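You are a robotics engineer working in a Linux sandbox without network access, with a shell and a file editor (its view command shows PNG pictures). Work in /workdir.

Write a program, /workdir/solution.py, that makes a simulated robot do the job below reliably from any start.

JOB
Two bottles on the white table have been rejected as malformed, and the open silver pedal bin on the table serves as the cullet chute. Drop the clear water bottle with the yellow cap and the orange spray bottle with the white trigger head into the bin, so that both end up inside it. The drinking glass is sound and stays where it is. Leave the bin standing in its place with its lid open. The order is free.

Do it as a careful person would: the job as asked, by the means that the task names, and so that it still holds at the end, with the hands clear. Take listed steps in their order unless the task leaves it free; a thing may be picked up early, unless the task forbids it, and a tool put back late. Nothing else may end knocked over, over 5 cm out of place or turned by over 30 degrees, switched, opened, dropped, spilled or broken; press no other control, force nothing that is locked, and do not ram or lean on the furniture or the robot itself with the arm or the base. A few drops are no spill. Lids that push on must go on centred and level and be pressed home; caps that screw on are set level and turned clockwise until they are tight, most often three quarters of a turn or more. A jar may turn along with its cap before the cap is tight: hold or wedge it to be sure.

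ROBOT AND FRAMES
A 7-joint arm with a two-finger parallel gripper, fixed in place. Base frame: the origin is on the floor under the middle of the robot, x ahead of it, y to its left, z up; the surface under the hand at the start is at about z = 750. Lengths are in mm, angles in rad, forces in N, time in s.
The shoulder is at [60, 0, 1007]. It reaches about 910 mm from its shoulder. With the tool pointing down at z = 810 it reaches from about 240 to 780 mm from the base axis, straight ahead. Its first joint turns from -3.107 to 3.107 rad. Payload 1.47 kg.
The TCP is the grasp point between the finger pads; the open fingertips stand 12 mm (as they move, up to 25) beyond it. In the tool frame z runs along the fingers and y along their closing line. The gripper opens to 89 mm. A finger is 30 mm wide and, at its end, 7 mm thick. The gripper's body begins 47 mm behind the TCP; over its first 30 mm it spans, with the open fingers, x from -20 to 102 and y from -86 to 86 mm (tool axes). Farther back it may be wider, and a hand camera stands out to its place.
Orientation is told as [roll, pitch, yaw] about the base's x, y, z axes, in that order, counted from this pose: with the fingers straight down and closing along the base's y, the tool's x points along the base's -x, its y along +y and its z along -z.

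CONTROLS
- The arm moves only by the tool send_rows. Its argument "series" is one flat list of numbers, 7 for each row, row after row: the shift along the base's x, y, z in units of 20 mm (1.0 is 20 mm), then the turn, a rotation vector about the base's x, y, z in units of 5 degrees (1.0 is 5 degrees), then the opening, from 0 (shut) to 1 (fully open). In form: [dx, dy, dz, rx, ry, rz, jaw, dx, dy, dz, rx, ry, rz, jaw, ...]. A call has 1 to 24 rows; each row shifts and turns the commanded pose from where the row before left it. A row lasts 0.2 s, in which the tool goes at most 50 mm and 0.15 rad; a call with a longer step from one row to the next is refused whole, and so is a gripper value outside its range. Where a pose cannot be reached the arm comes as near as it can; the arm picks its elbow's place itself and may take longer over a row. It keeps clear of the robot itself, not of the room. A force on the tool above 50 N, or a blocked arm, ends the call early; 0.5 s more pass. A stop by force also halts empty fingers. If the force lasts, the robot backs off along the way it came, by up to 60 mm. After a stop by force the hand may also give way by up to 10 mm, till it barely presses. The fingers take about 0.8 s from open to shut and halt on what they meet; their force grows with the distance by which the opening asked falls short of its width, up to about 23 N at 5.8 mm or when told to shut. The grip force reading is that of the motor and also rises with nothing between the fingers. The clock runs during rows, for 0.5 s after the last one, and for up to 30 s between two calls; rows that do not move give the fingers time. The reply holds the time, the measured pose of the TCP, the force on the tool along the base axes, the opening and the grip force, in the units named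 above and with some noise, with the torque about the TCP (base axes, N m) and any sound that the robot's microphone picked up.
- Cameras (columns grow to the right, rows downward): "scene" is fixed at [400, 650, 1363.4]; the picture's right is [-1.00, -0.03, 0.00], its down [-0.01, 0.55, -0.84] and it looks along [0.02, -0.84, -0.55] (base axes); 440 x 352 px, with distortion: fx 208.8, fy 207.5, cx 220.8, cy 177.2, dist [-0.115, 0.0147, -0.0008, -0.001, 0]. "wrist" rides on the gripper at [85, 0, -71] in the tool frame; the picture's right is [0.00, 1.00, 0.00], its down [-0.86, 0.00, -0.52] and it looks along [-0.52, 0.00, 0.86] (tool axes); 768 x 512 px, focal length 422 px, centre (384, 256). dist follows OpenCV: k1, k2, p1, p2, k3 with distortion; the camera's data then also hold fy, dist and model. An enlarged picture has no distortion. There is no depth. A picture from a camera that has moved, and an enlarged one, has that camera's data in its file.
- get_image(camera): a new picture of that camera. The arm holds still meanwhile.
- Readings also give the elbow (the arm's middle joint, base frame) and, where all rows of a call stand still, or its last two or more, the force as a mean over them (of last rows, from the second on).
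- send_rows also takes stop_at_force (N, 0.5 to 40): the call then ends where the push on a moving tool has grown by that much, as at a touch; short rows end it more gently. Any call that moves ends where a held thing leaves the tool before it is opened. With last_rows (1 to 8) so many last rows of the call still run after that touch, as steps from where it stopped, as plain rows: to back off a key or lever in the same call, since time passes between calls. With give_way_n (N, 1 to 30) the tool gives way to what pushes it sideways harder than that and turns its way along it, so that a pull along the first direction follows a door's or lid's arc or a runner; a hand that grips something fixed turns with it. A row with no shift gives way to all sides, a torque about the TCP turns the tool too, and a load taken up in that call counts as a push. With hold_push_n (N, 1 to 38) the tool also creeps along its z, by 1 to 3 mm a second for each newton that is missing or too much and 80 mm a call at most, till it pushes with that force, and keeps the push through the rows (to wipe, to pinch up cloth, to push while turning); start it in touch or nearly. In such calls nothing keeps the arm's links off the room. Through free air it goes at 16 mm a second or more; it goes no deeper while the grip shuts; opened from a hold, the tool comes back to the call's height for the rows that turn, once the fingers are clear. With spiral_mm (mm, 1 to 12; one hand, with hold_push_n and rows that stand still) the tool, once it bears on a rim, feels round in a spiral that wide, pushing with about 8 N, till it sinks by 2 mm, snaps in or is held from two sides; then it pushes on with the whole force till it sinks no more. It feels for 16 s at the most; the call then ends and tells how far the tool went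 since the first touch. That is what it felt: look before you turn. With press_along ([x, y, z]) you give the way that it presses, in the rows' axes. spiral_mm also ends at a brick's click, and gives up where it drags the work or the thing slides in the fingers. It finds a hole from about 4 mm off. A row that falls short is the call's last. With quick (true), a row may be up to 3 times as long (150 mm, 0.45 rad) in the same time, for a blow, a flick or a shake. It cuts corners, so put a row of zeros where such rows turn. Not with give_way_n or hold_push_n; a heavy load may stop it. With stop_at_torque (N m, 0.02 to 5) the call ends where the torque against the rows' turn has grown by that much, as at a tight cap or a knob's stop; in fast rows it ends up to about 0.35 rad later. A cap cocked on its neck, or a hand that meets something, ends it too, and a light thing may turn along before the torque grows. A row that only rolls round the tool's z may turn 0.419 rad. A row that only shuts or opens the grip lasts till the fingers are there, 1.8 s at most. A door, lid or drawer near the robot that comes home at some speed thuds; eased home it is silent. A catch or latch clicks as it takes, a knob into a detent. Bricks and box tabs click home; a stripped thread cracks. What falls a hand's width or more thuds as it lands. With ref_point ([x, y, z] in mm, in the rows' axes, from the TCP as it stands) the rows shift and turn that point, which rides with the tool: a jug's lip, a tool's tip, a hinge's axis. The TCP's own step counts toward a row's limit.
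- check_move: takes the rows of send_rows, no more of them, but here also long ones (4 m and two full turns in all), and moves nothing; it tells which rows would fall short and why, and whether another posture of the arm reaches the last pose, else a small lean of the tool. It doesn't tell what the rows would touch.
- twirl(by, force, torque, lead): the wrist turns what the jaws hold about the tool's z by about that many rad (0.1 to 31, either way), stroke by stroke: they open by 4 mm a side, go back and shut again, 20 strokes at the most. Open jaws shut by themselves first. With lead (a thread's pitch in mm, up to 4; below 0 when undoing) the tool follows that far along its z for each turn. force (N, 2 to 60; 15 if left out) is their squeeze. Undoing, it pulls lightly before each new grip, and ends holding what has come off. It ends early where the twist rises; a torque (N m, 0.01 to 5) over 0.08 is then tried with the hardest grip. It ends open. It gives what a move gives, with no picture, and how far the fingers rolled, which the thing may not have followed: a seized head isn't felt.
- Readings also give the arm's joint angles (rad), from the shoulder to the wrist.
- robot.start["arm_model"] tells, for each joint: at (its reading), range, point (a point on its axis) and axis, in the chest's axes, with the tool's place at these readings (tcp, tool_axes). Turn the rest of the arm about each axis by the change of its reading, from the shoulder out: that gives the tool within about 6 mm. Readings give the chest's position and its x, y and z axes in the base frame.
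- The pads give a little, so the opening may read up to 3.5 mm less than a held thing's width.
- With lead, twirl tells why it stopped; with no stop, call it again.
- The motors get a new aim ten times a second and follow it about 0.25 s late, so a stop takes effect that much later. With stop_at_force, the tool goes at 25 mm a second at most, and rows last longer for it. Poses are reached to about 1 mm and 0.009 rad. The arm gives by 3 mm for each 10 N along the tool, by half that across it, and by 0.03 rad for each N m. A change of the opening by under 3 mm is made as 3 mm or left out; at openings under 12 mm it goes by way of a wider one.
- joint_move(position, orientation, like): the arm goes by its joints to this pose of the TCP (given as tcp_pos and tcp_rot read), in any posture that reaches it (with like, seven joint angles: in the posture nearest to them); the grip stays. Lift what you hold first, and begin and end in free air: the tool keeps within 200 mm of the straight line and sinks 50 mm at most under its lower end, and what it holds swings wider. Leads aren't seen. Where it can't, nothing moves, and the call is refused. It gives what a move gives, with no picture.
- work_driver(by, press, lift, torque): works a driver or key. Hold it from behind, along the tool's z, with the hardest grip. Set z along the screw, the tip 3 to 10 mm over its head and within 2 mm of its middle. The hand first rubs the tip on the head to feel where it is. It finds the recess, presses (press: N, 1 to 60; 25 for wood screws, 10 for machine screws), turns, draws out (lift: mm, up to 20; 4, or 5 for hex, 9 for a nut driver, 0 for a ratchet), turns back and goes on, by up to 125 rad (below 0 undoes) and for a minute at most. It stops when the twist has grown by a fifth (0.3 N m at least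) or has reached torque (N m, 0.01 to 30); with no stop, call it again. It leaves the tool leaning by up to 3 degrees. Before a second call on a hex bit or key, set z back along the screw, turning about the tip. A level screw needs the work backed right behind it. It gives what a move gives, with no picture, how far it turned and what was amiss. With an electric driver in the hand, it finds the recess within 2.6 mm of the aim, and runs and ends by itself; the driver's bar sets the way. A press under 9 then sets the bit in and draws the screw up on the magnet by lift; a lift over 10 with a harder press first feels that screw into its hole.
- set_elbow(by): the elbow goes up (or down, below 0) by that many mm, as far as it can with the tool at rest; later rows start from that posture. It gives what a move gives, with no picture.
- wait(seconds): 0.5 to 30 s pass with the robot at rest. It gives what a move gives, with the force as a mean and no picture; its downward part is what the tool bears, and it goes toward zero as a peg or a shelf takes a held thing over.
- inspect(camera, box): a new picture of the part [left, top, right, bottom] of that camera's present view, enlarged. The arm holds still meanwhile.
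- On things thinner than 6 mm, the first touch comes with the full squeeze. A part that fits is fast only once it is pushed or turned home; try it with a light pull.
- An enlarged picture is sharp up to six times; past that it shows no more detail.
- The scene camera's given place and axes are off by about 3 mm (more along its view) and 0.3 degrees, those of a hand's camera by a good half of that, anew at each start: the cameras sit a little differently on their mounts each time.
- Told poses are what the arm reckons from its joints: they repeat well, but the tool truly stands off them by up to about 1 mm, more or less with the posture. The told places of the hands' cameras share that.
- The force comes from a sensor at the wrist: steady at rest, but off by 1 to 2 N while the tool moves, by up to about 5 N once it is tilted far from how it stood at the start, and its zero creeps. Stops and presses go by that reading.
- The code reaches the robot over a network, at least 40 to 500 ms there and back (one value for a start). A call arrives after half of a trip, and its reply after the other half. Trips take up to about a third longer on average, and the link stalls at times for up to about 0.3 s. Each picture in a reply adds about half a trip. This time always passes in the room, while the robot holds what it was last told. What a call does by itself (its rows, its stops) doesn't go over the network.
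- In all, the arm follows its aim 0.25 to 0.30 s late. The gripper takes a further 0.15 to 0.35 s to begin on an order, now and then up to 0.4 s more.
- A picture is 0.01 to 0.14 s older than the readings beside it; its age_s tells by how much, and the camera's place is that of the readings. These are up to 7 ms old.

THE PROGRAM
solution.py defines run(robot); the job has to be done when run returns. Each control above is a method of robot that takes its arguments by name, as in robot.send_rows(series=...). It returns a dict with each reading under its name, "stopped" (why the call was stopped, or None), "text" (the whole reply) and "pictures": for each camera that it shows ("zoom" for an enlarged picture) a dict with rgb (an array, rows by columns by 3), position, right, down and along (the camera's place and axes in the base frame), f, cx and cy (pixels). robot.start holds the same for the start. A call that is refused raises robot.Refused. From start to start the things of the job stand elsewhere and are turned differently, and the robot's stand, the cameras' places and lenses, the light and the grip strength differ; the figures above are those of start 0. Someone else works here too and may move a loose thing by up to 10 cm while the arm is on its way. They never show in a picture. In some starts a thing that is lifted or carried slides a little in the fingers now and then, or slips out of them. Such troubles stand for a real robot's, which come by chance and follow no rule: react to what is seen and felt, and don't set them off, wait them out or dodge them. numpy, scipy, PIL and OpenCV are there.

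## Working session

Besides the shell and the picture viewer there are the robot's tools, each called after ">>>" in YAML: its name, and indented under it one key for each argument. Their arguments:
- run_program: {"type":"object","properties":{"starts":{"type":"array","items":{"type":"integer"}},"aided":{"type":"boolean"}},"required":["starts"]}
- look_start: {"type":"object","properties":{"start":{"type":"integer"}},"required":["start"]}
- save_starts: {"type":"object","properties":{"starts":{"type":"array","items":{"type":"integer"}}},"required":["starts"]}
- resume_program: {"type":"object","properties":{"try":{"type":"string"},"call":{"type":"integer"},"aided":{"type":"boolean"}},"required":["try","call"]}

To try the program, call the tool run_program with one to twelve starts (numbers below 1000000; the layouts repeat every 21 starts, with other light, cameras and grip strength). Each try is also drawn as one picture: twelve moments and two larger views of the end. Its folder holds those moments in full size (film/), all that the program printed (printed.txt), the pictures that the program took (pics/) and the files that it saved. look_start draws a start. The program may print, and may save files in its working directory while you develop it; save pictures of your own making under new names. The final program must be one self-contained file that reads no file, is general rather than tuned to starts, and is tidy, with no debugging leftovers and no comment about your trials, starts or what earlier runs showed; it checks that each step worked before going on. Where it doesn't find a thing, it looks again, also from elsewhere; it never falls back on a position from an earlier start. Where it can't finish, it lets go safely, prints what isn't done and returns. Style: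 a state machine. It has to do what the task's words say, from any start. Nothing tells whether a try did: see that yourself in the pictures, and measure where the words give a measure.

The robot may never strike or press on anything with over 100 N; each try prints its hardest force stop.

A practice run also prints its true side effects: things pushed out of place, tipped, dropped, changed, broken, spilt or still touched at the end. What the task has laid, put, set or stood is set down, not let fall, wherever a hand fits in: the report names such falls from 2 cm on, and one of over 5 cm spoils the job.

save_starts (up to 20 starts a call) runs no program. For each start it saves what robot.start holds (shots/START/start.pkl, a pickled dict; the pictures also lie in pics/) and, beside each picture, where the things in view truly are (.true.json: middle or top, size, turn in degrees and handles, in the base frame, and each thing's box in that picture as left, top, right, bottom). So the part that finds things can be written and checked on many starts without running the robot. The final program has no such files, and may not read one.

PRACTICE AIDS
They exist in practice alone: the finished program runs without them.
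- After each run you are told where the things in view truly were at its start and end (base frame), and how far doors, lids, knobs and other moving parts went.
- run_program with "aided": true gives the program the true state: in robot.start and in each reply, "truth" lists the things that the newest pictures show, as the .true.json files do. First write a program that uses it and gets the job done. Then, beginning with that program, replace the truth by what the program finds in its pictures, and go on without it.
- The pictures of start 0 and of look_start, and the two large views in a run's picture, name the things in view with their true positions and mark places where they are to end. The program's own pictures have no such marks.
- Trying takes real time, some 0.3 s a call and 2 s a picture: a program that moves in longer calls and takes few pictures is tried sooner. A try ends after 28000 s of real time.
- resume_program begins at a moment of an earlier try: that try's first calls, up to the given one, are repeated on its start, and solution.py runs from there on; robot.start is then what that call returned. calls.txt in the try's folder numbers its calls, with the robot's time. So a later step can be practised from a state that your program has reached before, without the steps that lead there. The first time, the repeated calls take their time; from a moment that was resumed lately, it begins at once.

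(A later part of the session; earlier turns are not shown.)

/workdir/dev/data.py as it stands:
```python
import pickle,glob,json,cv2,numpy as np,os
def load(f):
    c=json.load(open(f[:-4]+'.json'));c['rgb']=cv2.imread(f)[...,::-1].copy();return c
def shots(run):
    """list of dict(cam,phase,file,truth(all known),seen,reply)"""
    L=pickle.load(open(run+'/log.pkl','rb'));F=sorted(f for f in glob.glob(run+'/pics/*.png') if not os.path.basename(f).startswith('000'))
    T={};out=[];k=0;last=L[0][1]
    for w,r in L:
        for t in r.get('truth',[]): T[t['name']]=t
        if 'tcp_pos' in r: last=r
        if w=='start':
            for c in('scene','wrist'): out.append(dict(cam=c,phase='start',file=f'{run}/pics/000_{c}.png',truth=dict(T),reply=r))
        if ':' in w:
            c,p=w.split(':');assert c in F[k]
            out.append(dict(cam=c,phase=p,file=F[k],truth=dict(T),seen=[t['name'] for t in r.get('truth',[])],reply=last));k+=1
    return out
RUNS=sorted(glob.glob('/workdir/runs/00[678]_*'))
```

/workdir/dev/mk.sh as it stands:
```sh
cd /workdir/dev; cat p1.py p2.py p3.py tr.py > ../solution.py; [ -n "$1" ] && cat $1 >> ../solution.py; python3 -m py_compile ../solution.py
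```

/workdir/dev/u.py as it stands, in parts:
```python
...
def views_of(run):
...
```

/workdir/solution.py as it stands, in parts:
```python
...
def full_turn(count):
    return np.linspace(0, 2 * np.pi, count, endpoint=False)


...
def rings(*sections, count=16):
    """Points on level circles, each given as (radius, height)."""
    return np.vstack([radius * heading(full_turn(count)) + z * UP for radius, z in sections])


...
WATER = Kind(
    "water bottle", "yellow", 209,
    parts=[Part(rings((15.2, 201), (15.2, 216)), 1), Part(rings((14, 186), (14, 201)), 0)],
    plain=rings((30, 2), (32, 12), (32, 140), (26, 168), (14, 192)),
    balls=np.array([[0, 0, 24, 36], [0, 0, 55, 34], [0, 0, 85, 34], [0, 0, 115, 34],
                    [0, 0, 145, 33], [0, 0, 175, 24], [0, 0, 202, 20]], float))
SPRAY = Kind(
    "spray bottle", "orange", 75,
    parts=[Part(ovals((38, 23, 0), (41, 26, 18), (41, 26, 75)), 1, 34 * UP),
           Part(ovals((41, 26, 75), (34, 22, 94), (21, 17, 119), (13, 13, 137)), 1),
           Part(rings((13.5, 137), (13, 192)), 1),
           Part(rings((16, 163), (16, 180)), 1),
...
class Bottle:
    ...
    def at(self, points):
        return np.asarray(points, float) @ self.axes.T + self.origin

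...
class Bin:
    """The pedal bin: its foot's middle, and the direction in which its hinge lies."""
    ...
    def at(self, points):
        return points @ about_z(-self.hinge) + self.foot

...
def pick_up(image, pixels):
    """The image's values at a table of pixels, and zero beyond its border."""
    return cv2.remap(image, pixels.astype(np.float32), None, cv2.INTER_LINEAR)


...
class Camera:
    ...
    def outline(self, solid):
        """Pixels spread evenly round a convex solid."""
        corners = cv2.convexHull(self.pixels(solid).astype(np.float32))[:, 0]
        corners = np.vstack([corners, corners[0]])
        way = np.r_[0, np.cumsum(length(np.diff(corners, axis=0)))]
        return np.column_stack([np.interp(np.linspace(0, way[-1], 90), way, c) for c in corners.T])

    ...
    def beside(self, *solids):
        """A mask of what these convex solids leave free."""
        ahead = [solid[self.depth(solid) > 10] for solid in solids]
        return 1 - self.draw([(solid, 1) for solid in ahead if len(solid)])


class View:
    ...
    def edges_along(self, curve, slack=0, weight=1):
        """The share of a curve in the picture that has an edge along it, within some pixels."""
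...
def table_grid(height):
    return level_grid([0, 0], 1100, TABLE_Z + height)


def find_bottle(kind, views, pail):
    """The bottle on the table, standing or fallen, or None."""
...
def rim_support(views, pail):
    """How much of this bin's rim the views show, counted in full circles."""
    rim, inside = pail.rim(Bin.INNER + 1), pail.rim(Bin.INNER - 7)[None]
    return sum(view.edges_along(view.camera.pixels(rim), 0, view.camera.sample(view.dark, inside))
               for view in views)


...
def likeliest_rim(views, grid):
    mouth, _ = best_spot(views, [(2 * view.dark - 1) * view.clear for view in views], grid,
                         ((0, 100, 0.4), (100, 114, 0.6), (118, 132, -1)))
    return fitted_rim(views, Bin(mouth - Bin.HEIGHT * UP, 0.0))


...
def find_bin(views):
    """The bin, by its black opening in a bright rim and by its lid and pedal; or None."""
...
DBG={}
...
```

```bash
cd /workdir; cat dev/p2.py
```

```text
# -------------------------------------------------------------------- vision

GRID = 2.5              # the step of a search over the table
FINGER_DEPTH = 95.0     # how far the fingers are ahead of the camera
WINDOW_PIXEL = 1.6      # the size of a pixel, at the bottle, when its pose is fitted


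def ramp(values, low, high):
    return np.clip((values - low) / (high - low), 0, 1)


def pick_up(image, pixels):
    """The image's values at a table of pixels, and zero beyond its border."""
    return cv2.remap(image, pixels.astype(np.float32), None, cv2.INTER_LINEAR)


def white_of(pictures):
    """The colour that the white table has in a camera's pictures."""
    pixels = np.vstack([np.asarray(p["rgb"])[::4, ::4].reshape(-1, 3) for p in pictures])
    palest = pixels.min(1) >= np.percentile(pixels.min(1), 88)
    return np.median(pixels[palest], 0).astype(np.float32)


def camera_offset(pictures):
    """How far the camera sits to the right of the fingers' middle, from their mirror line."""
    lower_halves = [np.asarray(p["rgb"], np.float32)[round(p["cy"]):].mean(2) for p in pictures]
    slopes = [np.gradient(np.log(cv2.GaussianBlur(half, (0, 0), 1.5) + 10), axis=1)
              for half in lower_halves]
    steady = np.median(slopes, 0)
    shift = max(range(-50, 51), key=lambda by: -(steady * np.roll(steady[:, ::-1], by, 1)).sum())
    middle = (steady.shape[1] + shift) / 2
    return (pictures[0]["cx"] - middle) * FINGER_DEPTH / pictures[0]["f"]


@dataclass(eq=False)
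class Camera:
    position: np.ndarray
    axes: np.ndarray
    focal: float
    centre: np.ndarray
    shape: tuple

    def depth(self, points):
        return np.maximum((points - self.position) @ self.axes[:, 2], 10)

    def pixels(self, points):
        across = (points - self.position) @ self.axes[:, :2]
        return self.centre + self.focal * across / self.depth(points)[..., None]

    def sample(self, image, points):
        return pick_up(image, self.pixels(points))

    def outline(self, solid):
        """Pixels spread evenly round a convex solid."""
        corners = cv2.convexHull(self.pixels(solid).astype(np.float32))[:, 0]
        corners = np.vstack([corners, corners[0]])
        way = np.r_[0, np.cumsum(length(np.diff(corners, axis=0)))]
        return np.column_stack([np.interp(np.linspace(0, way[-1], 90), way, c) for c in corners.T])

    def draw(self, solids):
        """Convex solids, as (corners, shade), painted one over the other."""
        canvas = np.zeros((3 * self.shape[0], 3 * self.shape[1]), np.uint8)
        for corners, shade in solids:
            hull = cv2.convexHull(np.rint(3 * self.pixels(corners) + 1).astype(np.int32))
            cv2.fillConvexPoly(canvas, hull, 255 * shade)
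        return cv2.resize(canvas, self.shape[::-1], interpolation=cv2.INTER_AREA) / np.float32(255)

    def beside(self, *solids):
        """A mask of what these convex solids leave free."""
        ahead = [solid[self.depth(solid) > 10] for solid in solids]
        return 1 - self.draw([(solid, 1) for solid in ahead if len(solid)])


class View:
    """A picture of the hand's camera, sorted into colours, darkness, thin lines and edges."""

    def __init__(self, picture, white, hand, offset=0.0):
        rgb = cv2.GaussianBlur(np.asarray(picture["rgb"], np.float32), (0, 0), 0.7) / white
        self.camera = Camera(
            picture["position"] + offset * np.asarray(picture["right"]),
            np.column_stack([picture["right"], picture["down"], picture["along"]]),
            picture["f"], np.array([picture["cx"], picture["cy"]]) - 0.5, rgb.shape[:2])
        self.clear = self.camera.beside(*hand)
        red, green, blue = np.moveaxis(rgb, -1, 0)
        vivid = (red - blue) / (red + 0.03)
        glowing = ramp(vivid + 0.2 * ramp(red, 0.6, 1), 0.56, 0.68)
        yellowness = (green ** 2 - blue ** 2) / np.maximum(red ** 2 - blue ** 2, 1e-4)
        warm = ramp(vivid, 0.3, 0.5) * ramp(red, 0.1, 0.16)
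        by_red = cv2.dilate(warm * (yellowness < 0.06), np.ones((5, 5), np.uint8))
        self.colours = {
            "orange": warm * ramp(yellowness - 0.09 * glowing, 0.44, 0.36) * (1 - by_red),
            "deep orange": warm * (yellowness < 0.28),
            "yellow": warm * glowing * ramp(yellowness, 0.47, 0.53)}
        self.grey = rgb.mean(2)
        self.dark = ramp(self.grey, 0.3, 0.12)
        light = np.log(self.grey + 0.1)
        self.lines = ramp(
            cv2.morphologyEx(light, cv2.MORPH_BLACKHAT, np.ones((7, 7), np.uint8)), 0.03, 0.15)
        light = cv2.GaussianBlur(light, (0, 0), 1.2)
        self.slopes = np.dstack(np.gradient(light)[::-1]) * self.clear[..., None]

    def edges_along(self, curve, slack=0, weight=1):
        """The share of a curve in the picture that has an edge along it, within some pixels."""
        runs = np.gradient(curve, axis=0)
        runs /= length(runs)[:, None] + 1e-9
        beside = curve + np.arange(-slack, slack + 1)[:, None, None] * runs[:, ::-1] * [1, -1]
        slopes = pick_up(self.slopes, beside)
        power = (slopes ** 2).sum(2).mean(0)
        along = (power - 4 * ((slopes * runs).sum(2) ** 2).mean(0)) / (power + 0.012 ** 2)
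        return (np.maximum(along, -0.2) * weight).mean()

    def past(self, pail):
        """A mask of what neither the hand nor the top of the bin hides."""
        return self.clear * self.camera.beside(pail.at(Bin.LID), pail.rim(Bin.OUTER + 3))

    def into(self, pail):
        """A mask of what shows through the bin's opening."""
        return (self.clear * self.camera.beside(pail.at(Bin.LID))
                * (1 - self.camera.beside(pail.rim(Bin.INNER - 6))))


class Window:
    """The part of a view in which a bottle's colour is compared with its shape."""

    def __init__(self, view, bottle, pail):
        self.view, camera = view, view.camera
        spot, radius = (bottle.mark, 48) if bottle.kind is WATER else (bottle.middle, 165)
        size, zoom = int(2 * radius / WINDOW_PIXEL), camera.depth(spot) / camera.focal / WINDOW_PIXEL
        centre = size / 2 - zoom * (camera.pixels(spot) - camera.centre)
        self.camera = replace(camera, focal=zoom * camera.focal, centre=centre, shape=(size, size))
        pixels = camera.centre + (np.dstack(np.meshgrid(*[range(size)] * 2)) - centre) / zoom
        self.clear = pick_up(view.past(pail), pixels)
        self.seen = pick_up(view.colours[bottle.kind.colour], pixels)
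        # A patch that runs out of the window is some larger thing of the same colour.
        patches = cv2.connectedComponents((self.seen > 0.1).astype(np.uint8))[1]
        at_border = np.r_[patches[[0, -1]].ravel(), patches[:, [0, -1]].ravel()]
        self.clear *= ~np.isin(patches, at_border[at_border > 0])
        self.seen *= self.clear


def overlap(bottle, windows, credit=0.0):
    """How well the bottle's coloured parts and the colour seen cover each other: up to 1.

    The credit, in pixels, counts as covered; it decides where little of the bottle is in view.
    """
    solids = [(bottle.at(part.corners), part.shade) for part in bottle.kind.parts]
    anchors = bottle.at([part.anchor for part in bottle.kind.parts])
    both, either = credit, max(credit, 40.0)
    for window in windows:
        far_to_near = np.argsort(-length(anchors - window.camera.position))
        drawn = window.camera.draw([solids[i] for i in far_to_near]) * window.clear
        both += np.minimum(drawn, window.seen).sum()
        either += np.maximum(drawn, window.seen).sum()
    return both / either


def likeness(bottle, windows):
    plain = bottle.at(bottle.kind.plain)
    edges = [w.view.edges_along(w.view.camera.outline(plain), 2) for w in windows]
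    return overlap(bottle, windows) + 0.15 * sum(edges) / max(len(edges), 1)


def climb(score, count, step):
    """The numbers near zero that give the highest score."""
    simplex = np.vstack([np.zeros(count), step * np.eye(count)])
    return minimize(lambda numbers: -score(numbers), simplex[0], method="Nelder-Mead", options={
        "initial_simplex": simplex, "xatol": 0.3, "fatol": 1e-3, "maxfev": 40 * count}).x


def fitted(bottle, windows, step=3.0, aslant=False):
    """The pose near the bottle's that fits best: slid over the table, or also tilted."""
    def moved(steps):
        x, y, yaw, roll, pitch = np.pad(steps, (0, 5 - len(steps)))
        pose = bottle.turned(np.array([roll, pitch, yaw]) / 60, [x, y, 0])
        return pose.resting() if aslant else pose
    count = 5 if aslant else 2 if bottle.kind is WATER and bottle.standing else 3
    return moved(climb(lambda steps: likeness(moved(steps), windows), count, step))


def windows_on(bottle, views, pail):
    windows = [Window(view, bottle, pail) for view in views]
    return [window for window in windows if window.clear.mean() > 0.1]


def bottle_moved(view, bottle, pail):
    """Whether a view speaks against the bottle's being where it was found."""
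    windows = windows_on(bottle, [view], pail)
    if overlap(bottle, windows, credit=150.0) > 0.6:
        return False
    nearest = fitted(bottle, windows)
    DBG['m']=overlap(nearest, windows),nearest.shift_from(bottle)
    return overlap(nearest, windows) < 0.45 or nearest.shift_from(bottle) > 12


def level_grid(middle, reach, height):
    steps = np.arange(-reach, reach + 1, GRID)
    x, y = np.meshgrid(middle[0] + steps, middle[1] + steps)
    return np.dstack([x, y, np.full_like(x, height)])


def best_spot(views, images, grid, pattern):
    """Where on the grid the images best show rings (inner, outer, weight), and how strongly."""
    radius = length(level_grid([0, 0], GRID * np.ceil(pattern[-1][1] / GRID), 0))
    kernel = 0
    for inner, outer, weight in pattern:
        ring = (radius >= inner) & (radius <= outer)
        kernel = kernel + weight * ring / ring.sum()
    votes = cv2.filter2D(
        sum(view.camera.sample(image, grid) for view, image in zip(views, images)), -1, kernel)
    return grid.reshape(-1, 3)[votes.argmax()], votes.max()


def table_grid(height):
    return level_grid([0, 0], 1100, TABLE_Z + height)


def find_bottle(kind, views, pail):
    """The bottle on the table, standing or fallen, or None."""
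    images = [view.colours[kind.colour] * view.past(pail) for view in views]
    if kind is WATER:
        # It takes the votes of two views to tell how high the cap is.
        pattern, needed = ((0, 13, 1), (26, 38, -2)), 1.2
        upright, fallen = [(0, 0, 0)], [(0, 90, yaw) for yaw in range(0, 360, 2)]
    else:
        pattern, needed = ((0, 32, 1),), 0.6
        upright = [(0, 0, yaw) for yaw in range(0, 360, 20)]
        fallen = [(roll, tilt, yaw) for roll in range(0, 360, 90) for tilt in (90, 60)
                  for yaw in range(0, 360, 20)]
    found = []
    for height, turns in ((kind.mark, upright), (32, fallen)):
        spot, votes = best_spot(views, images, table_grid(height), pattern)
        windows = windows_on(placed(kind, spot, np.eye(3)), views, pail)
        if votes < needed:
            continue
        aslant = kind is SPRAY and turns is fallen
        guesses = [placed(kind, spot + along * axes[:, 2], axes)
                   for axes in Rotation.from_euler("zyz", turns, degrees=True).as_matrix()
                   for along in ((-22, 0, 22) if aslant else (0,))]
        for kept, step in ((4, 8.0), (1, 4.0)):
            guesses.sort(key=lambda guess: -likeness(guess, windows))
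            guesses = [fitted(guess, windows, step, aslant) for guess in guesses[:kept]]
        found.append((overlap(guesses[0], windows), guesses[0]))
        if found[-1][0] > 0.75:
            break
    DBG['b']=[round(float(f[0]),2) for f in found],round(float(votes),2)
    score, bottle = max(found, key=lambda pair: pair[0], default=(0, None))
    return bottle if score > 0.55 else None


def rim_support(views, pail):
    """How much of this bin's rim the views show, counted in full circles."""
    rim, inside = pail.rim(Bin.INNER + 1), pail.rim(Bin.INNER - 7)[None]
    return sum(view.edges_along(view.camera.pixels(rim), 0, view.camera.sample(view.dark, inside))
               for view in views)


def fitted_rim(views, pail):
    def shifted(steps):
        return Bin(pail.foot + [*steps, 0], pail.hinge)
    return shifted(climb(lambda steps: rim_support(views, shifted(steps)), 2, 2.0))


def likeliest_rim(views, grid):
    mouth, _ = best_spot(views, [(2 * view.dark - 1) * view.clear for view in views], grid,
                         ((0, 100, 0.4), (100, 114, 0.6), (118, 132, -1)))
    return fitted_rim(views, Bin(mouth - Bin.HEIGHT * UP, 0.0))


def bin_moved(view, pail):
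    """Whether a view shows the rim somewhere else than where it was found."""
    seen = likeliest_rim([view], level_grid(pail.foot, 260, pail.mouth[2]))
    return (length(seen.foot - pail.foot) > 12
            and rim_support([view], seen) > rim_support([view], fitted_rim([view], pail)) + 0.25)


def find_bin(views):
    """The bin, by its black opening in a bright rim and by its lid and pedal; or None."""
    pail = likeliest_rim(views, table_grid(Bin.HEIGHT))
    if rim_support(views, pail) < 0.5:
        return None
    hinges = full_turn(240)
    fit = np.zeros(len(hinges))
    for view in views:
        beside_body = view.camera.beside(pail.foot + rings((131, 0), (131, Bin.HEIGHT)))
        for i, hinge in enumerate(hinges):
            lid, tab, pedal = (view.camera.outline(Bin(pail.foot, hinge).at(solid))
                               for solid in (Bin.LID, Bin.TAB, Bin.PEDAL))
            fit[i] += (view.edges_along(lid, 2) + 0.4 * view.edges_along(tab, 2)
                       + 0.4 * view.edges_along(pedal, 1, pick_up(beside_body, pedal[None])))
    hinge = hinges[fit.argmax()]
    rival = fit[np.cos(hinges - hinge) < 0.95].max()
    return Bin(pail.foot, hinge) if fit.max() > 1.3 * rival + 0.15 else None


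def find_glass(views):
    """Balls that stand for the glass, found by the thin dark line of its rim; or None."""
    rim, votes = best_spot(views, [view.lines * view.clear for view in views],
                           table_grid(GLASS_HEIGHT), ((24, 33, -0.7), (37, 40.5, 1), (45, 56, -1)))
    DBG['g']=votes
    if votes < 0.5:
        return None
    centres = rim + rings(*[(GLASS_RADIUS - 13, -z) for z in (12, 42, 72)], count=8)
    return np.column_stack([centres, np.full(len(centres), 20)])


def seen_inside(kind, views, pail):
    """Whether the bottle's colour shows in the bin, where shade turns the cap light orange."""
    colour, least = ("yellow", 50) if kind is WATER else ("deep orange", 200)
    DBG['a']=[int(((view.colours[colour] * view.into(pail)) > 0.5).sum()) for view in views]
    return any((view.colours[colour] * view.into(pail) > 0.5).sum() > least for view in views)


def find_top(kind, views, pail):
    """The cap or head of a bottle in the bin, at the height where two views agree; or None."""
    tops = [(view.colours["yellow"] if kind is WATER else ramp(view.grey, 0.35, 0.45))
            * view.into(pail) for view in views]
    best, top = 0.3, None
    for height in np.arange(Bin.FLOOR + 20, Bin.HEIGHT + 90, 6) if len(views) > 1 else ():
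        grid = level_grid(pail.foot, Bin.INNER, TABLE_Z + height)
        seen = [view.camera.sample(image, grid) for view, image in zip(views, tops)]
        agreed = np.min(seen, 0)
        score = agreed.sum() / (np.max(seen, 0).sum() + 20)
        if score > best:
            best, top = score, np.average(grid.reshape(-1, 3), 0, agreed.ravel())
    return top


def balls_in_bin(kind, top, pail):
    """Balls for a bottle whose foot is on the bin's floor, across from its top if it leans."""
    floor, outward = pail.foot + Bin.FLOOR * UP, (top - pail.foot) * [1, 1, 0]
    slant = np.sqrt(max(205 ** 2 - (top - floor)[2] ** 2, 0))
    foot = floor + 30 * UP + outward * (1 - slant / (length(outward) + 20))
    radii = [36, 36, 34, 32, 28, 22 if kind is WATER else 48]
    return np.column_stack([np.linspace(foot, top - 10 * UP, len(radii)), radii])

DBG={}
```

```bash
cd /workdir; cat dev/p3.py; cat dev/tr.py; cat dev/u.py
```

```text
# --------------------------------------------------------------------- robot

class Blocked(Exception):
    """A move was refused or stopped, or no way was found for it."""


class Slipped(Exception):
    """The held bottle has left the fingers."""


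class Driver:
    """Moves the arm, watches the grip and takes the pictures."""
    JOINT_STEP = 0.6    # longer joint moves may end in another posture

    def __init__(self, robot):
        self.robot, self.reading, self.arm = robot, robot.start, Arm(robot.start)
        self.hold = None
        self.trail = []
        self.white, self.offset = None, 0.0

    @property
    def posture(self):
        return np.array(self.reading["joint angles"])

    @property
    def point(self):
        return np.array(self.reading["tcp_pos"])

    @property
    def axes(self):
        return Rotation.from_euler("xyz", self.reading["tcp_rot"]).as_matrix() @ TOOL_DOWN

    @property
    def width(self):
        return self.reading["grip_width"]

    def underside(self):
        """The height of the lowest of the held bottle's balls."""
        balls = moved_balls(self.hold.balls, self.point, self.axes)
        return (balls[:, 2] - balls[:, 3]).min()

    def call(self, control, **arguments):
        """Runs a control and tells whether it ran to its end."""
        try:
            self.reading = control(**arguments)
        except self.robot.Refused as refusal:
            raise Blocked(f"refused: {refusal}") from refusal
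        stop = self.reading["stopped"] or ""
        if self.hold and (self.width < 10 or "left the tool" in stop):
            raise Slipped
        return not stop

    def step_to(self, posture):
        (point,), (axes,) = self.arm.tool(posture)
        angles = Rotation.from_matrix(axes @ TOOL_DOWN).as_euler("xyz")
        if not self.call(self.robot.joint_move, position=point.tolist(),
                         orientation=angles.tolist(), like=posture.tolist()):
            raise Blocked(self.reading["stopped"])

    def follow(self, route):
        for start, end in zip(route, route[1:]):
            steps = int(np.ceil(np.abs(end - start).max() / self.JOINT_STEP))
            for posture in np.linspace(start, end, steps + 1)[1:]:
                self.trail.append(self.posture)
                self.step_to(posture)

    def retrace(self):
        """Goes back through the postures that the arm has passed since it took hold."""
        while self.trail:
            self.step_to(self.trail[-1])
            self.trail.pop()

    def travel(self, space, goal):
        route, _ = plan_route(space, self.posture, goal)
        if route is None:
            raise Blocked("there is no free way")
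        self.follow(route)

    def slide(self, point, opening, axes=None, touch=None):
        """Goes straight to a pose, or until a touch of that many N; tells whether it got there."""
        shift = point - self.point
        turn = np.zeros(3) if axes is None else Rotation.from_matrix(axes @ self.axes.T).as_rotvec()
        rows = min(int(max(length(shift) / 22, length(turn) / 0.1)) + 1, 24)
        row = np.r_[shift / 20 / rows, np.degrees(turn) / 5 / rows, opening / Arm.FULL_OPENING]
        guard = {"stop_at_force": touch} if touch else {}
        return self.call(self.robot.send_rows, series=row.tolist() * rows, **guard)

    def set_jaws(self, opening):
        self.call(self.robot.send_rows, series=[0.0] * 6 + [opening / Arm.FULL_OPENING])

    def let_go(self, opening=Arm.FULL_OPENING):
        self.hold = None
        self.set_jaws(opening)

    def wait(self, seconds):
        self.call(self.robot.wait, seconds=seconds)

    def shoot(self):
        """A picture, with the fingers that hide a part of it."""
        finger = np.vstack([block((-17, 17), (-2, 9), (15 + 13 * bool(self.hold),)),
                            block((-17, 17), (-2, 22), (-35,))]) + [0, self.width / 2, 0]
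        fingers = [finger * [1, side, 1] @ self.axes.T + self.point for side in (1, -1)]
        return self.robot.get_image(camera="wrist")["pictures"]["wrist"], fingers

    def look(self):
        picture, fingers = self.shoot()
        return View(picture, self.white, fingers, self.offset)

    def look_from(self, space, postures):
        """Views from these postures. The first few also calibrate the camera."""
        shots = []
        for posture in postures:
            self.travel(space, posture)
            shots.append(self.shoot())
        if self.white is None and shots:
            pictures = [picture for picture, _ in shots]
            self.white = white_of(pictures)
            told = (pictures[-1]["position"] - self.point) @ self.axes[:, 1]
            self.offset = np.clip(camera_offset(pictures) - told, -5, 5)
        return [View(picture, self.white, fingers, self.offset) for picture, fingers in shots]


# ----------------------------------------------------------------------- job

class State(Enum):
    RISE = auto()
    SURVEY = auto()
    CHOOSE = auto()
    AIM = auto()
    GRIP = auto()
    CARRY = auto()
    LOWER = auto()
    WITHDRAW = auto()
    CHECK = auto()
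    TAKE_BACK = auto()
    SET_DOWN = auto()
    PARK = auto()
    END = auto()


class Job:
    """Each state is a method of the same name, which returns the next state."""
    # Sweeps over the table: the camera's radius and height over the shoulder, the radius
    # that it looks at, and the directions. The later ones are for when a thing is missing.
    SWEEPS = ((290, 580, 520, np.linspace(-0.95, 0.95, 5)),
              (440, 520, 680, np.linspace(-1.3, 1.3, 8)),
              (250, 540, 380, np.linspace(-1.7, 1.7, 8)))
    MOST_ATTEMPTS = 20      # for each bottle
    MOST_BLOCKS = 5

    def __init__(self, robot):
        self.driver = Driver(robot)
        self.arm = self.driver.arm
        self.undone = {WATER: "it was not found", SPRAY: "it was not found"}
        self.failed_grasps = {WATER: [], SPRAY: []}
        self.blocks = 0
        self.bin, self.glass, self.bottles = None, NO_BALLS, {}
        self.contents = NO_BALLS
        self.plan = None

    def run(self):
        state = State.RISE
        while state is not State.END:
            try:
                state = getattr(self, state.name.lower())()
            except Slipped:
                self.driver.hold = None
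                state = self.setback("it slipped out of the fingers", State.WITHDRAW)
            except Blocked as reason:
                state = self.after_block(state, reason)
        for kind, reason in self.undone.items():
            print(f"Not done: the {kind.name} was not seen inside the bin; {reason}.")
        if not self.undone:
            print("Done: both bottles are in the bin.")

    def setback(self, reason, state):
        kind = self.plan.bottle.kind
        print(f"Setback with the {kind.name}: {reason}.")
        self.undone[kind] = reason
        self.failed_grasps[kind].append(self.plan.pick.grasp)
        return state

    def after_block(self, state, reason):
        print(f"Blocked in {state.name}: {reason}")
        self.blocks += 1
        if state in (State.PARK, State.SET_DOWN):
            return State.END
        if state is State.TAKE_BACK:
            return State.SET_DOWN
        if state in (State.AIM, State.GRIP, State.CARRY, State.LOWER):
            return self.setback("the arm was blocked",
                                State.TAKE_BACK if self.driver.hold else State.SURVEY)
        return State.SURVEY

    def space(self, without=None):
        """The room for the arm. Only for a fallen bottle does it go lower than the glass's top."""
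        things = [bottle.balls for kind, bottle in self.bottles.items() if kind is not without]
        low = not all(bottle.standing for bottle in self.bottles.values())
        return Space(self.arm, self.bin, np.vstack([self.glass if low else NO_BALLS, *things]),
                     floor=TABLE_Z + (0 if low else GLASS_HEIGHT))

    def look_at(self, target, eyes, count):
        space = self.space()
        return self.driver.look_from(
            space, plan_views(space, self.driver.posture, target, eyes, count))

    def lookouts(self, radius, height, reach, directions):
        postures, shoulder = [self.driver.posture], self.arm.shoulder
        for direction in directions:
            target = np.r_[shoulder[:2], TABLE_Z + 100] + reach * heading(direction)
            eyes = [shoulder + r * heading(direction) + z * UP
                    for r in (radius, radius + 40) for z in (height, height - 30)]
            postures += plan_views(self.space(), postures[-1], target, eyes, 1)
        return postures[1:]

    def locate(self, kind, views):
        """Finds a bottle; a fallen one gets a closer look, as it may lie in any way."""
        bottle = find_bottle(kind, views, self.bin)
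        if bottle and not bottle.standing:
            eyes = bottle.middle + rings((130, 380), (230, 400), (330, 380), count=10)
            views = views + self.look_at(bottle.middle, eyes, 3)
            bottle = find_bottle(kind, views, self.bin)
        glass = find_glass(views)
        self.glass = self.glass if glass is None else glass
        return bottle

    def back_off(self):
        driver = self.driver
        driver.let_go()
        driver.slide(driver.point - STANDOFF * driver.axes[:, 2], Arm.FULL_OPENING)

    def rise(self):
        """Draws the hand in and up, above anything that stands on the table."""
        direction = np.clip(self.arm.azimuth(self.driver.point), -0.8, 0.8)
        self.driver.slide(self.arm.shoulder + 170 * heading(direction) + 372 * UP, Arm.FULL_OPENING)
        return State.SURVEY

    def survey(self):
        """Finds the bin, the glass and the bottles that are still to go in."""
        if self.blocks > self.MOST_BLOCKS:
            self.undone = dict.fromkeys(self.undone, "the arm was blocked too often")
            return State.PARK
        earlier, found = [], {}
        for *sweep, directions in self.SWEEPS:
            order = -1 if self.arm.azimuth(self.driver.point) > 0 else 1
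            latest = self.driver.look_from(self.space(), self.lookouts(*sweep, directions[::order]))
            views, earlier = earlier + latest, latest
            self.bin = find_bin(views) or self.bin
            if self.bin:
                found = {kind: found.get(kind) or self.locate(kind, views) for kind in self.undone}
                if all(found.values()):
                    break
        self.bottles = {kind: bottle for kind, bottle in found.items() if bottle}
        if not self.bin:
            self.undone = dict.fromkeys(self.undone, "the bin was not found")
        return State.CHOOSE

    def choose(self):
        """The water bottle goes first where it can: if knocked, it would roll away."""
        for kind, bottle in self.bottles.items():
            failed = self.failed_grasps[kind]
            if len(failed) < self.MOST_ATTEMPTS:
                self.plan = plan_bottle(self.space(without=kind), bottle, self.contents, failed)
                if self.plan:
                    return State.AIM
                self.undone[kind] = "the arm has no safe way to take it"
        return State.PARK

    def aim(self):
        """Comes up to the bottle, sees that it is still there, and corrects the grasp."""
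        bottle, pick = self.plan.bottle, self.plan.pick
        views = []
        for posture in (pick.hover, pick.before):
            views += self.driver.look_from(self.space(), [posture])
            if bottle_moved(views[-1], bottle, self.bin) or bin_moved(views[-1], self.bin):
                return self.setback("things were no longer where they had been seen", State.SURVEY)
        self.plan.bottle = fitted(bottle, windows_on(bottle, views, self.bin))
        pick.grasp = carried_along(pick.grasp, bottle, self.plan.bottle)
        return State.GRIP

    def grip(self):
        """Feels its way round the bottle, looks once more, and shuts the fingers."""
        driver, grasp = self.driver, self.plan.pick.grasp
        driver.slide(grasp.point - (STANDOFF - 10) * grasp.axes[:, 2], Arm.FULL_OPENING, grasp.axes)
        driver.slide(grasp.point, Arm.FULL_OPENING, grasp.axes, touch=7)
        if length(driver.point - grasp.point) > 8:
            trouble = "the fingers met something on their way"
        elif bottle_moved(driver.look(), self.plan.bottle, self.bin):
            trouble = "it was not between the fingers"
        else:
            driver.set_jaws(0)
            if abs(driver.width - grasp.hold.width) < 7:
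                driver.hold, driver.trail = grasp.hold, []
                return State.CARRY
            trouble = "the fingers did not close on it as they should"
        self.back_off()
        return self.setback(trouble, State.SURVEY)

    def carry(self):
        """Lifts the bottle, brings it over the opening and sees that the bin is still there."""
        driver = self.driver
        if not driver.slide(self.plan.pick.grasp.point + LIFT * UP, 0):
            raise Blocked(driver.reading["stopped"])
        for leg in zip(self.plan.route, self.plan.route[1:]):
            if abs(driver.width - driver.hold.width) > 12:
                return self.setback("it slid too far in the fingers", State.TAKE_BACK)
            driver.follow(leg)
        if bin_moved(driver.look(), self.bin):
            return self.setback("the bin was no longer where it had been seen", State.TAKE_BACK)
        return State.LOWER

    def lower(self):
        """Lowers the bottle until it touches down or the hand can go no deeper, and lets go."""
        driver, hold = self.driver, self.driver.hold
        (point,), (axes,) = self.arm.tool(self.plan.drop.way[-1])
        driver.trail.append(driver.posture)
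        arrived = driver.slide(point, 0, axes, touch=4)
        if not arrived and driver.underside() > self.bin.mouth[2] - 25:
            return self.setback("it met something at the bin's rim", State.TAKE_BACK)
        driver.let_go(hold.release_opening)
        self.undone[self.plan.bottle.kind] = "it was let go in the bin"
        return State.WITHDRAW

    def withdraw(self):
        """Lets the bottle come to rest, and draws the empty hand out of the bin if it is in it."""
        driver = self.driver
        driver.wait(1.5)
        offset = driver.point - self.bin.mouth
        if length(offset[:2]) < Bin.OUTER and offset[2] < 75:
            driver.slide(driver.point + (75 - offset[2]) * UP, driver.width)
        driver.let_go()
        return State.CHECK

    def check(self):
        """Looks into the bin for the bottle, and notes the room that it takes up."""
        kind = self.plan.bottle.kind
        for eyes in (rings((45, 200), (45, 260), (60, 340), count=8), rings((90, 200), (90, 280))):
            views = self.look_at(self.bin.foot + 120 * UP, self.bin.mouth + eyes, 2)
            if seen_inside(kind, views, self.bin):
                break
        else:
            return State.SURVEY
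        top = find_top(kind, views, self.bin)
        if top is not None:
            self.contents = balls_in_bin(kind, top, self.bin)
            if top[2] > self.bin.mouth[2]:
                print(f"The {kind.name} is in the bin, but its top stands above the rim.")
        del self.undone[kind], self.bottles[kind]
        return State.CHOOSE if len(self.bottles) == len(self.undone) else State.SURVEY

    def take_back(self):
        """Brings the held bottle back over the place where it was taken."""
        self.driver.retrace()
        return State.SET_DOWN

    def set_down(self):
        """Lowers the held bottle until something bears it, and only then lets go."""
        driver = self.driver
        depth = driver.underside() - TABLE_Z + 30
        if driver.slide(driver.point - depth * UP, 0, touch=4):
            return self.setback("it is still held, as nothing is under it to bear it", State.END)
        self.back_off()
        return State.SURVEY

    def park(self):
        """Leaves the hand high up and clear of everything."""
        *sweep, directions = self.SWEEPS[0]
        direction = np.clip(self.arm.azimuth(self.driver.point), directions[0], directions[-1])
        for posture in self.lookouts(*sweep, [direction]):
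            self.driver.travel(self.space(), posture)
        return State.END


def run(robot):
    Job(robot).run()

# ---- development tracing
import pickle,time
np.set_printoptions(precision=1,suppress=True,linewidth=200)
class Spy:
    def __init__(s,robot): s.r=robot;s.log=[('start',{k:v for k,v in robot.start.items() if k!='pictures'})];s.start=robot.start;s.Refused=robot.Refused;s.phase=''
    def __getattr__(s,n):
        def f(**kw):
            r=getattr(s.r,n)(**kw);s.log.append((kw['camera']+':'+s.phase if n=='get_image' else n+'@'+s.phase,{k:v for k,v in r.items() if k!='pictures'}));return r
        return f
def run(robot):
    spy=Spy(robot);job=Job(spy);notes=open('notes.txt','w')
    def wrap(name):
        f=getattr(job,name)
        def g():
            spy.phase=name;t=time.process_time();DBG.clear()
            try: return f()
            finally:
                d=job.driver;x=''
                if name=='survey' and job.bin: x=(job.bin.foot,round(np.degrees(job.bin.hinge)-90),[(k.name,b.at([8.3*(k is SPRAY),0,112 if k is SPRAY else 106]),np.degrees(np.arccos(np.clip(b.axes[2],-1,1)))) for k,b in job.bottles.items()],job.glass[:,:2].mean(0) if len(job.glass) else None)
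                if name=='choose' and job.plan: g_=job.plan.pick.grasp;x=(job.plan.bottle.kind.name,g_.point,np.degrees(np.arccos(-g_.axes[2,2])).round(),g_.hold.width,round(job.plan.pick.cost,1),len(job.plan.route),len(job.plan.drop.way))
                print(name,len(spy.log)-1,d.reading['clock'],'cpu',round(time.process_time()-t,1),d.point,d.width,x,DBG,file=notes,flush=True)
        setattr(job,name,g)
    for st in State:
        if st is not State.END: wrap(st.name.lower())
    HOOK(job)
    try: job.run()
    finally: pickle.dump(spy.log,open('log.pkl','wb'))
def HOOK(job): pass
"""views from unaided runs"""
import sys;sys.path[:0]=['/workdir','/workdir/dev']
from solution import *
from data import shots,load
from mont import mont
def views_of(run):
    S=[s for s in shots('/workdir/runs/'+run) if s['phase']!='start']
    P=[load(s['file']) for s in S]
    for p in P: p['position']=np.array(p['position'])
    def pose(r): return np.array(r['tcp_pos']),Rotation.from_euler("xyz",r["tcp_rot"]).as_matrix()@TOOL_DOWN
    white=white_of(P[:5]);pt,ax=pose(S[4]['reply']);off=np.clip(camera_offset(P[:5])-(P[4]['position']-pt)@ax[:,1],-5,5)
    class Lazy(dict):
        def __missing__(s,k):
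            r=s['reply'];pt,ax=pose(r)
            finger=np.vstack([block((-17,17),(-2,9),(15+13*(s['phase']=='carry'),)),block((-17,17),(-2,22),(-35,))])+[0,r['grip_width']/2,0]
            v=View(s['pic'],white,[finger*[1,q,1]@ax.T+pt for q in(1,-1)],off);v.rgb=s['pic']['rgb'];v.white=white;s['v']=v;return v
    return [Lazy(s,pic=p) for s,p in zip(S,P)]
```

```bash
cd /workdir; sed -n 350,420p dev/p1.py; cat runs/016_start37/notes.txt | cut -c1-330; cat runs/016_start37/printed.txt
```

```text
        return np.concatenate(centres, 1), np.r_[self.LINK_BALLS[:, 4], tool_balls[:, 3]]


# ------------------------------------------------------------------ planning

NO_BALLS = np.zeros((0, 4))
MARGIN = 14.0       # the least room that a plan leaves to anything
COMFORT = 50.0      # the room that it leaves where it can
STANDOFF = 75.0     # the straight last stretch to a grasp
LIFT = 130.0        # the straight first stretch with a bottle, to above the glass
SWIVELS = (0.0, -0.9, 0.9)


@dataclass(eq=False)
class Hold:
    """How a bottle sits in the shut hand."""
    balls: np.ndarray   # in the tool frame
    width: float
    lean: float         # the tool's lean at which the bottle's axis is vertical
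    hanging: bool       # held by its top, so that it has to stay vertical

    @property
    def up(self):
        return tool_axes(0, self.lean)[2]

    @property
    def release_opening(self):
        return min(self.width + 36, Arm.FULL_OPENING)


@dataclass(eq=False)
class Grasp:
    point: np.ndarray
    axes: np.ndarray
    hold: Hold
    cost: float

    def resembles(self, other):
        return length(self.point - other.point) < 14 and np.abs(self.axes - other.axes).max() < 0.15


@dataclass(eq=False)
class Space:
    """What the arm, with its load, has to keep clear of."""
    arm: Arm
    bin: Bin = None
    things: np.ndarray = field(default_factory=NO_BALLS.copy)
    opening: float = Arm.FULL_OPENING
    hold: Hold = None
    floor: float = TABLE_Z + GLASS_HEIGHT
    into_bin: bool = False

    def clearance(self, postures):
        postures = np.atleast_2d(postures)
        return np.concatenate([self.least_room(postures[i:i + 1500])
                               for i in range(0, max(len(postures), 1), 1500)])

    def least_room(self, postures):
        load = self.hold.balls if self.hold else NO_BALLS
        centres, radii = self.arm.balls(
            postures, np.vstack([self.arm.hand_balls(self.opening), load]))
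        x, y, z = np.moveaxis(centres - self.arm.shoulder, -1, 0)
        spread = np.hypot(x, y)
        mast = np.hypot(x + 165, y - 172) - 45
        mast_head = np.sqrt((x + 125) ** 2 + (y - 150) ** 2 + (z - 550) ** 2) - 105
        if self.bin:
            tall = self.bin.distance(centres, self.into_bin)
        else:
            tall = outside(265 - spread, -x, centres[..., 2] - TABLE_Z - 620)
        room = np.minimum.reduce([mast, mast_head, tall, centres[..., 2] - self.floor])
        for ball in self.things:
rise 1 1.8 cpu 0.0 [ 222.8   50.6 1379. ] 88.7  {}
survey 49 68.8 cpu 30.6 [  43.1 -259.4 1441.3] 88.7 (array([ 420.8, -275.9,  750. ]), 10, [('water bottle', array([439.4,  -4.1, 856. ]), array([90., 90.,  0.])), ('spray bottle', array([363.6, 267.3, 862. ]), array([90., 90.,  0.]))], array([550. , 147.5])) {'b': ([0.81], 5.33), 'g': np.float32(3.6110284)}
choose 49 68.8 cpu 6.2 [  43.1 -259.4 1441.3] 88.7 ('water bottle', array([439.4,  -4.1, 957. ]), np.float64(30.0), 31, np.float64(3.0), 7, 7) {}
aim 56 90.0 cpu 0.8 [ 429.8   32.5 1021.4] 88.7  {}
grip 60 96.6 cpu 0.1 [437.9  -5.9 957.5] 30.8  {}
carry 68 108.6 cpu 0.1 [ 371.  -312.5 1345.7] 30.8  {}
lower 70 118.2 cpu 0.0 [ 370.6 -312.1 1166.5] 66.9  {}
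withdraw 73 122.6 cpu 0.0 [ 370.7 -312.3 1169.7] 88.7  {}
check 78 126.6 cpu 0.2 [ 437.3 -242.5 1339. ] 88.7  {'a': [1611, 787]}
choose 78 126.6 cpu 5.6 [ 437.3 -242.5 1339. ] 88.7 ('spray bottle', array([356.3, 268.6, 962. ]), np.float64(30.0), 24, np.float64(4.9), 13, 4) {}
aim 88 145.6 cpu 1.0 [ 392.8  262.5 1026.7] 88.7  {}
grip 92 152.1 cpu 0.1 [357.3 267.9 961.9] 23.9  {}
withdraw 95 157.5 cpu 0.0 [ 357.4  268.1 1057.8] 88.3  {}
check 108 175.5 cpu 1.4 [ 308.8 -287.9 1270.6] 88.3  {'a': [0, 0]}
survey 155 233.9 cpu 23.4 [  57.8  269.9 1413.8] 88.3 (array([ 421. , -276.3,  750. ]), 10, [('spray bottle', array([364.6, 269.2, 862. ]), array([90., 90.,  0.]))], array([550. , 147.5])) {'b': ([0.82], 5.6), 'g': np.float32(3.824038)}
choose 155 233.9 cpu 3.3 [  57.8  269.9 1413.8] 88.3 ('spray bottle', array([366.7, 268.8, 962. ]), np.float64(45.0), 24, np.float64(5.2), 8, 9) {}
aim 162 250.7 cpu 0.3 [ 417.9  259.4 1014.9] 88.3  {}
grip 166 257.3 cpu 0.1 [367.4 267.9 962.3] 23.9  {}
carry 167 258.8 cpu 0.0 [ 367.7  268.1 1055.4] 0.0  {}
withdraw 169 262.8 cpu 0.0 [ 367.7  268.1 1055.3] 88.7  {}
check 182 278.8 cpu 1.0 [ 308.2 -287.6 1270.2] 88.7  {'a': [0, 0]}
survey 229 339.0 cpu 27.1 [  58.3  270.2 1413.1] 88.7 (array([ 421.1, -276.2,  750. ]), 12, [('spray bottle', array([365. , 272.2, 862. ]), array([90., 90.,  0.]))], array([550. , 147.5])) {'b': ([0.81], 5.64), 'g': np.float32(3.6289504)}
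choose 229 339.0 cpu 5.3 [  58.3  270.2 1413.1] 88.7 ('spray bottle', array([354.8, 273.7, 962. ]), np.float64(30.0), 24, np.float64(5.1), 8, 4) {}
aim 236 359.7 cpu 0.4 [ 317.7  279.3 1026.5] 88.7  {'m': (np.float32(0.71054363), np.float64(4.631928285743026))}
grip 240 366.2 cpu 0.1 [355.2 271.8 961.4] 23.9  {}
carry 250 378.6 cpu 0.1 [ 454.3 -243.3 1346.5] 23.9  {}
lower 252 385.4 cpu 0.0 [ 456.5 -244.6 1257.7] 59.7  {}
withdraw 254 388.8 cpu 0.0 [ 456.5 -244.6 1257.6] 88.7  {}
check 260 394.1 cpu 0.8 [ 437.8 -243.2 1339.5] 88.7  {'a': [2822, 1306]}
choose 260 394.1 cpu 0.0 [ 437.8 -243.2 1339.5] 88.7 ('spray bottle', array([355.3, 271.9, 962. ]), np.float64(30.0), 24, np.float64(5.1), 8, 4) {}
park 261 395.9 cpu 0.0 [ 320.  -167.3 1478.8] 88.7  {}
Setback with the spray bottle: it slipped out of the fingers.
Setback with the spray bottle: it slipped out of the fingers.
Done: both bottles are in the bin.
```

```bash
cd /workdir; cat runs/016_start38/notes.txt | cut -c1-330; cat runs/016_start38/printed.txt; ls runs/016_start38; ls runs | tail -30
```

```text
rise 1 1.9 cpu 0.0 [ 178.9  122.  1378.1] 88.8  {}
survey 15 17.4 cpu 4.9 [ 241.6 -252.2 1447.9] 88.8 (array([524.9, -34. , 750. ]), 170, [('water bottle', array([500.4, 180.9, 856. ]), array([90., 90.,  0.])), ('spray bottle', array([671. , 418.8, 862. ]), array([90., 90.,  0.]))], array([700., 535.])) {'b': ([0.87], 3.78), 'g': np.float32(1.6119971)}
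choose 15 17.4 cpu 3.2 [ 241.6 -252.2 1447.9] 88.8 ('water bottle', array([500.4, 180.9, 957. ]), np.float64(30.0), 31, np.float64(2.4), 3, 7) {}
aim 21 34.4 cpu 0.8 [ 474.1  206.7 1022.9] 88.8  {}
grip 25 41.5 cpu 0.1 [499.4 183.7 956.7] 30.8  {}
carry 30 47.5 cpu 0.1 [ 474.9    1.8 1346.7] 30.8  {}
lower 32 57.2 cpu 0.0 [ 474.3    3.1 1165.2] 67.2  {}
withdraw 35 62.0 cpu 0.0 [ 474.5    2.9 1170.1] 88.8  {}
check 41 68.2 cpu 0.3 [ 480.8  -65.5 1337.2] 88.8  {'a': [336, 172]}
choose 41 68.2 cpu 2.7 [ 480.8  -65.5 1337.2] 88.8 ('spray bottle', array([661. , 416.5, 962. ]), np.float64(45.0), 24, np.float64(3.9), 4, 7) {}
aim 46 78.1 cpu 0.2 [ 609.5  404.9 1016.1] 88.8  {}
grip 50 85.9 cpu 0.1 [661.3 419.7 962.8] 24.0  {}
withdraw 55 96.5 cpu 0.0 [ 657.3  380.4 1137.3] 88.8  {}
check 64 107.0 cpu 0.4 [ 552.1  -33.5 1207.2] 88.8  {'a': [0, 0]}
survey 76 121.4 cpu 4.0 [ 220.2  223.3 1477.2] 88.8 (array([525.5, -32.9, 750. ]), 168, [('spray bottle', array([669.8, 381.1, 862. ]), array([90., 90.,  0.]))], array([702.5, 535. ])) {'b': ([0.87], 3.74), 'g': np.float32(1.829343)}
choose 76 121.4 cpu 2.1 [ 220.2  223.3 1477.2] 88.8 ('spray bottle', array([659.7, 379.1, 962. ]), np.float64(45.0), 24, np.float64(3.9), 4, 7) {}
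aim 82 132.8 cpu 0.3 [ 607.8  368.6 1015.5] 88.8  {}
grip 86 141.0 cpu 0.1 [659.5 381.4 961.4] 24.0  {}
carry 87 142.9 cpu 0.0 [ 658.7  381.3 1093.4] 0.0  {}
withdraw 89 147.1 cpu 0.0 [ 658.5  381.5 1093.2] 88.8  {}
check 99 159.1 cpu 0.5 [ 549.7  -28.5 1206.5] 88.8  {'a': [0, 0]}
survey 120 193.4 cpu 13.9 [ 233.   515.4 1050.5] 88.8 (array([525. , -33.7, 750. ]), 168, [('spray bottle', array([562.3, 550.4, 772.9]), array([89.9,  5.4, 95.4]))], array([720., 545.])) {'b': ([0.42, 0.79], 5.49), 'g': np.float32(2.1068144)}
choose 120 193.4 cpu 4.2 [ 233.   515.4 1050.5] 88.8 ('spray bottle', array([569.3, 502.7, 781. ]), np.float64(10.0), 82, np.float64(12.9), 4, 4) {}
aim 128 216.0 cpu 0.3 [569.4 490.3 855.3] 88.8  {}
grip 132 223.1 cpu 0.1 [567.7 505.1 781.7] 79.6  {}
carry 133 225.2 cpu 0.0 [567.6 504.8 892.7] 36.8  {}
withdraw 135 229.3 cpu 0.0 [567.6 504.7 892.5] 88.8  {}
check 146 244.3 cpu 0.4 [ 412.1  -48.5 1270.2] 88.8  {'a': [0, 0]}
survey 166 278.2 cpu 17.8 [ 279.9  705.5 1051.3] 88.8 (array([525.6, -33.4, 750. ]), 168, [('spray bottle', array([564. , 546.4, 773.1]), array([92. ,  5.3, 94.9]))], array([720., 545.])) {'b': ([0.46, 0.78], 5.2), 'g': np.float32(2.166852)}
choose 166 278.2 cpu 4.2 [ 279.9  705.5 1051.3] 88.8 ('spray bottle', array([573.7, 499.3, 782.6]), np.float64(25.0), 82, np.float64(13.0), 4, 5) {}
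aim 172 298.2 cpu 0.3 [572.6 467.3 851.7] 88.8  {}
grip 176 305.5 cpu 0.1 [572.  501.6 783.1] 80.0  {}
carry 182 314.6 cpu 0.1 [ 534.1    2.5 1292.4] 80.0  {}
lower 184 322.8 cpu 0.0 [ 535.8    2.5 1171.6] 88.8  {}
withdraw 186 326.0 cpu 0.0 [ 535.9    2.5 1170.9] 88.8  {}
check 191 330.8 cpu 0.3 [ 514.4  -29.7 1200.3] 88.8  {'a': [18973, 17108]}
choose 191 330.8 cpu 0.0 [ 514.4  -29.7 1200.3] 88.8 ('spray bottle', array([571.3, 502. , 782.6]), np.float64(25.0), 82, np.float64(13.0), 4, 5) {}
park 192 333.0 cpu 0.0 [ 370.2  -20.5 1448.2] 88.8  {}
Setback with the spray bottle: it slipped out of the fingers.
Setback with the spray bottle: it slipped out of the fingers.
Setback with the spray bottle: it slipped out of the fingers.
Done: both bottles are in the bin.
calls.txt
film
film.png
log.pkl
notes.txt
pics
printed.txt
solution.py
014_start10
014_start12
014_start14
014_start15
014_start16
014_start2
014_start4
014_start5
014_start6
014_start7
015_start21
015_start24
015_start26
015_start27
015_start28
015_start30
015_start31
015_start32
016_start10
016_start15
016_start33
016_start34
016_start35
016_start36
016_start37
016_start38
016_start39
016_start41
016_start46
016_start9
```

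```bash
cd /workdir; bash dev/mk.sh; cat dev/mont.py; cat > dev/t37.py <<'E'
import sys;sys.path[:0]=['/workdir','/workdir/dev']
from u import *
import solution as S
V=views_of('016_start37')
print([v['phase'] for v in V][:30])
vs=[v['v'] for v in V[:21]]
for name,sel in (('1',vs[:5]),('1+2',vs[:13]),('2+3',vs[5:21])):
    pail=likeliest_rim(sel,table_grid(Bin.HEIGHT))
    print(name,pail.foot,rim_support(sel,pail))
    b=find_bin(sel);print(' bin',b)
    hinges=full_turn(240);fit=np.zeros(240)
    for view in sel:
        beside_body = view.camera.beside(pail.foot + rings((131, 0), (131, Bin.HEIGHT)))
        for i, hinge in enumerate(hinges):
            lid, tab, pedal = (view.camera.outline(Bin(pail.foot, hinge).at(solid)) for solid in (Bin.LID, Bin.TAB, Bin.PEDAL))
            fit[i] += (view.edges_along(lid, 2) + 0.4 * view.edges_along(tab, 2)+ 0.4 * view.edges_along(pedal, 1, pick_up(beside_body, pedal[None])))
    h=hinges[fit.argmax()];m=np.cos(hinges-h)<.95
    print(' hinge',np.degrees(h),fit.max(),fit[m].max(),np.degrees(hinges[m][fit[m].argmax()]))
    p=Bin(pail.foot,h)
    for k in (WATER,SPRAY):
        DBG.clear();r=find_bottle(k,sel,p);print('  ',k.name,r and r.origin,DBG)
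import cv2
im=np.vstack([np.hstack([np.asarray(v.rgb) for v in vs[:3]]),np.hstack([np.asarray(v.rgb) for v in vs[3:6]])])
cv2.imwrite('/workdir/dev/o.png',cv2.resize(im,None,fx=.7,fy=.7)[...,::-1])
E
python3 dev/t37.py
```

```text
import sys,pickle,numpy as np,cv2,os
def mont(ims,cols,out,scale=1):
    ims=[cv2.resize(i,None,fx=scale,fy=scale,interpolation=cv2.INTER_AREA if scale<1 else cv2.INTER_CUBIC) for i in ims]
    h=max(i.shape[0] for i in ims);w=max(i.shape[1] for i in ims)
    rows=(len(ims)+cols-1)//cols
    M=np.zeros((rows*h,cols*w,3),np.uint8)
    for k,i in enumerate(ims): M[k//cols*h:k//cols*h+i.shape[0],k%cols*w:k%cols*w+i.shape[1]]=i
    cv2.imwrite(out,M[...,::-1])
if __name__=='__main__':
  for c,cols,sc in(('scene',4,1),('wrist',4,.62)):
    ims=[]
    for i in range(21):
        if not os.path.exists(f'shots/{i}/start.pkl'): continue
        s=pickle.load(open(f'shots/{i}/start.pkl','rb'))
        im=s['pictures'][c]['rgb'].copy(); cv2.putText(im,str(i),(5,30),0,1,(0,255,0),2); ims.append(im)
    mont(ims,cols,f'dev/m_{c}.png',sc)
['survey', 'survey', 'survey', 'survey', 'survey', 'survey', 'survey', 'survey', 'survey', 'survey', 'survey', 'survey', 'survey', 'survey', 'survey', 'survey', 'survey', 'survey', 'survey', 'survey', 'survey', 'aim', 'aim', 'grip', 'carry', 'check', 'check', 'aim', 'aim', 'grip']
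1 [ 422.1 -275.6  750. ] 2.243971138254277
 bin Bin(foot=array([ 422.1, -275.6,  750. ]), hinge=np.float64(1.780235837034216))
 hinge 101.99999999999999 1.5067851016762401 0.4017235737338901 171.0
   water bottle [439.4  -4.1 750. ] {'b': ([0.86], 3.0)}
   spray bottle None {'b': ([0.39, 0.52], 1.97)}
1+2 [ 421.8 -275.6  750. ] 4.431827630690201
 bin Bin(foot=array([ 421.8, -275.6,  750. ]), hinge=np.float64(1.754055898254301))
 hinge 100.5 1.9543628793883487 0.49275897552544246 172.49999999999997
   water bottle [439.2  -3.9 750. ] {'b': ([0.89], 5.05)}
   spray bottle None {'b': ([0.41, 0.53], 5.73)}
2+3 [ 420.8 -275.9  750. ] 4.601905456015358
 bin Bin(foot=array([ 420.8, -275.9,  750. ]), hinge=np.float64(1.754055898254301))
 hinge 100.5 2.2584713167194503 0.4940531306280507 119.99999999999999
   water bottle [439.1  -4.5 750. ] {'b': ([0.82], 5.96)}
   spray bottle [355.4 268.8 750. ] {'b': ([0.81], 5.33)}
```

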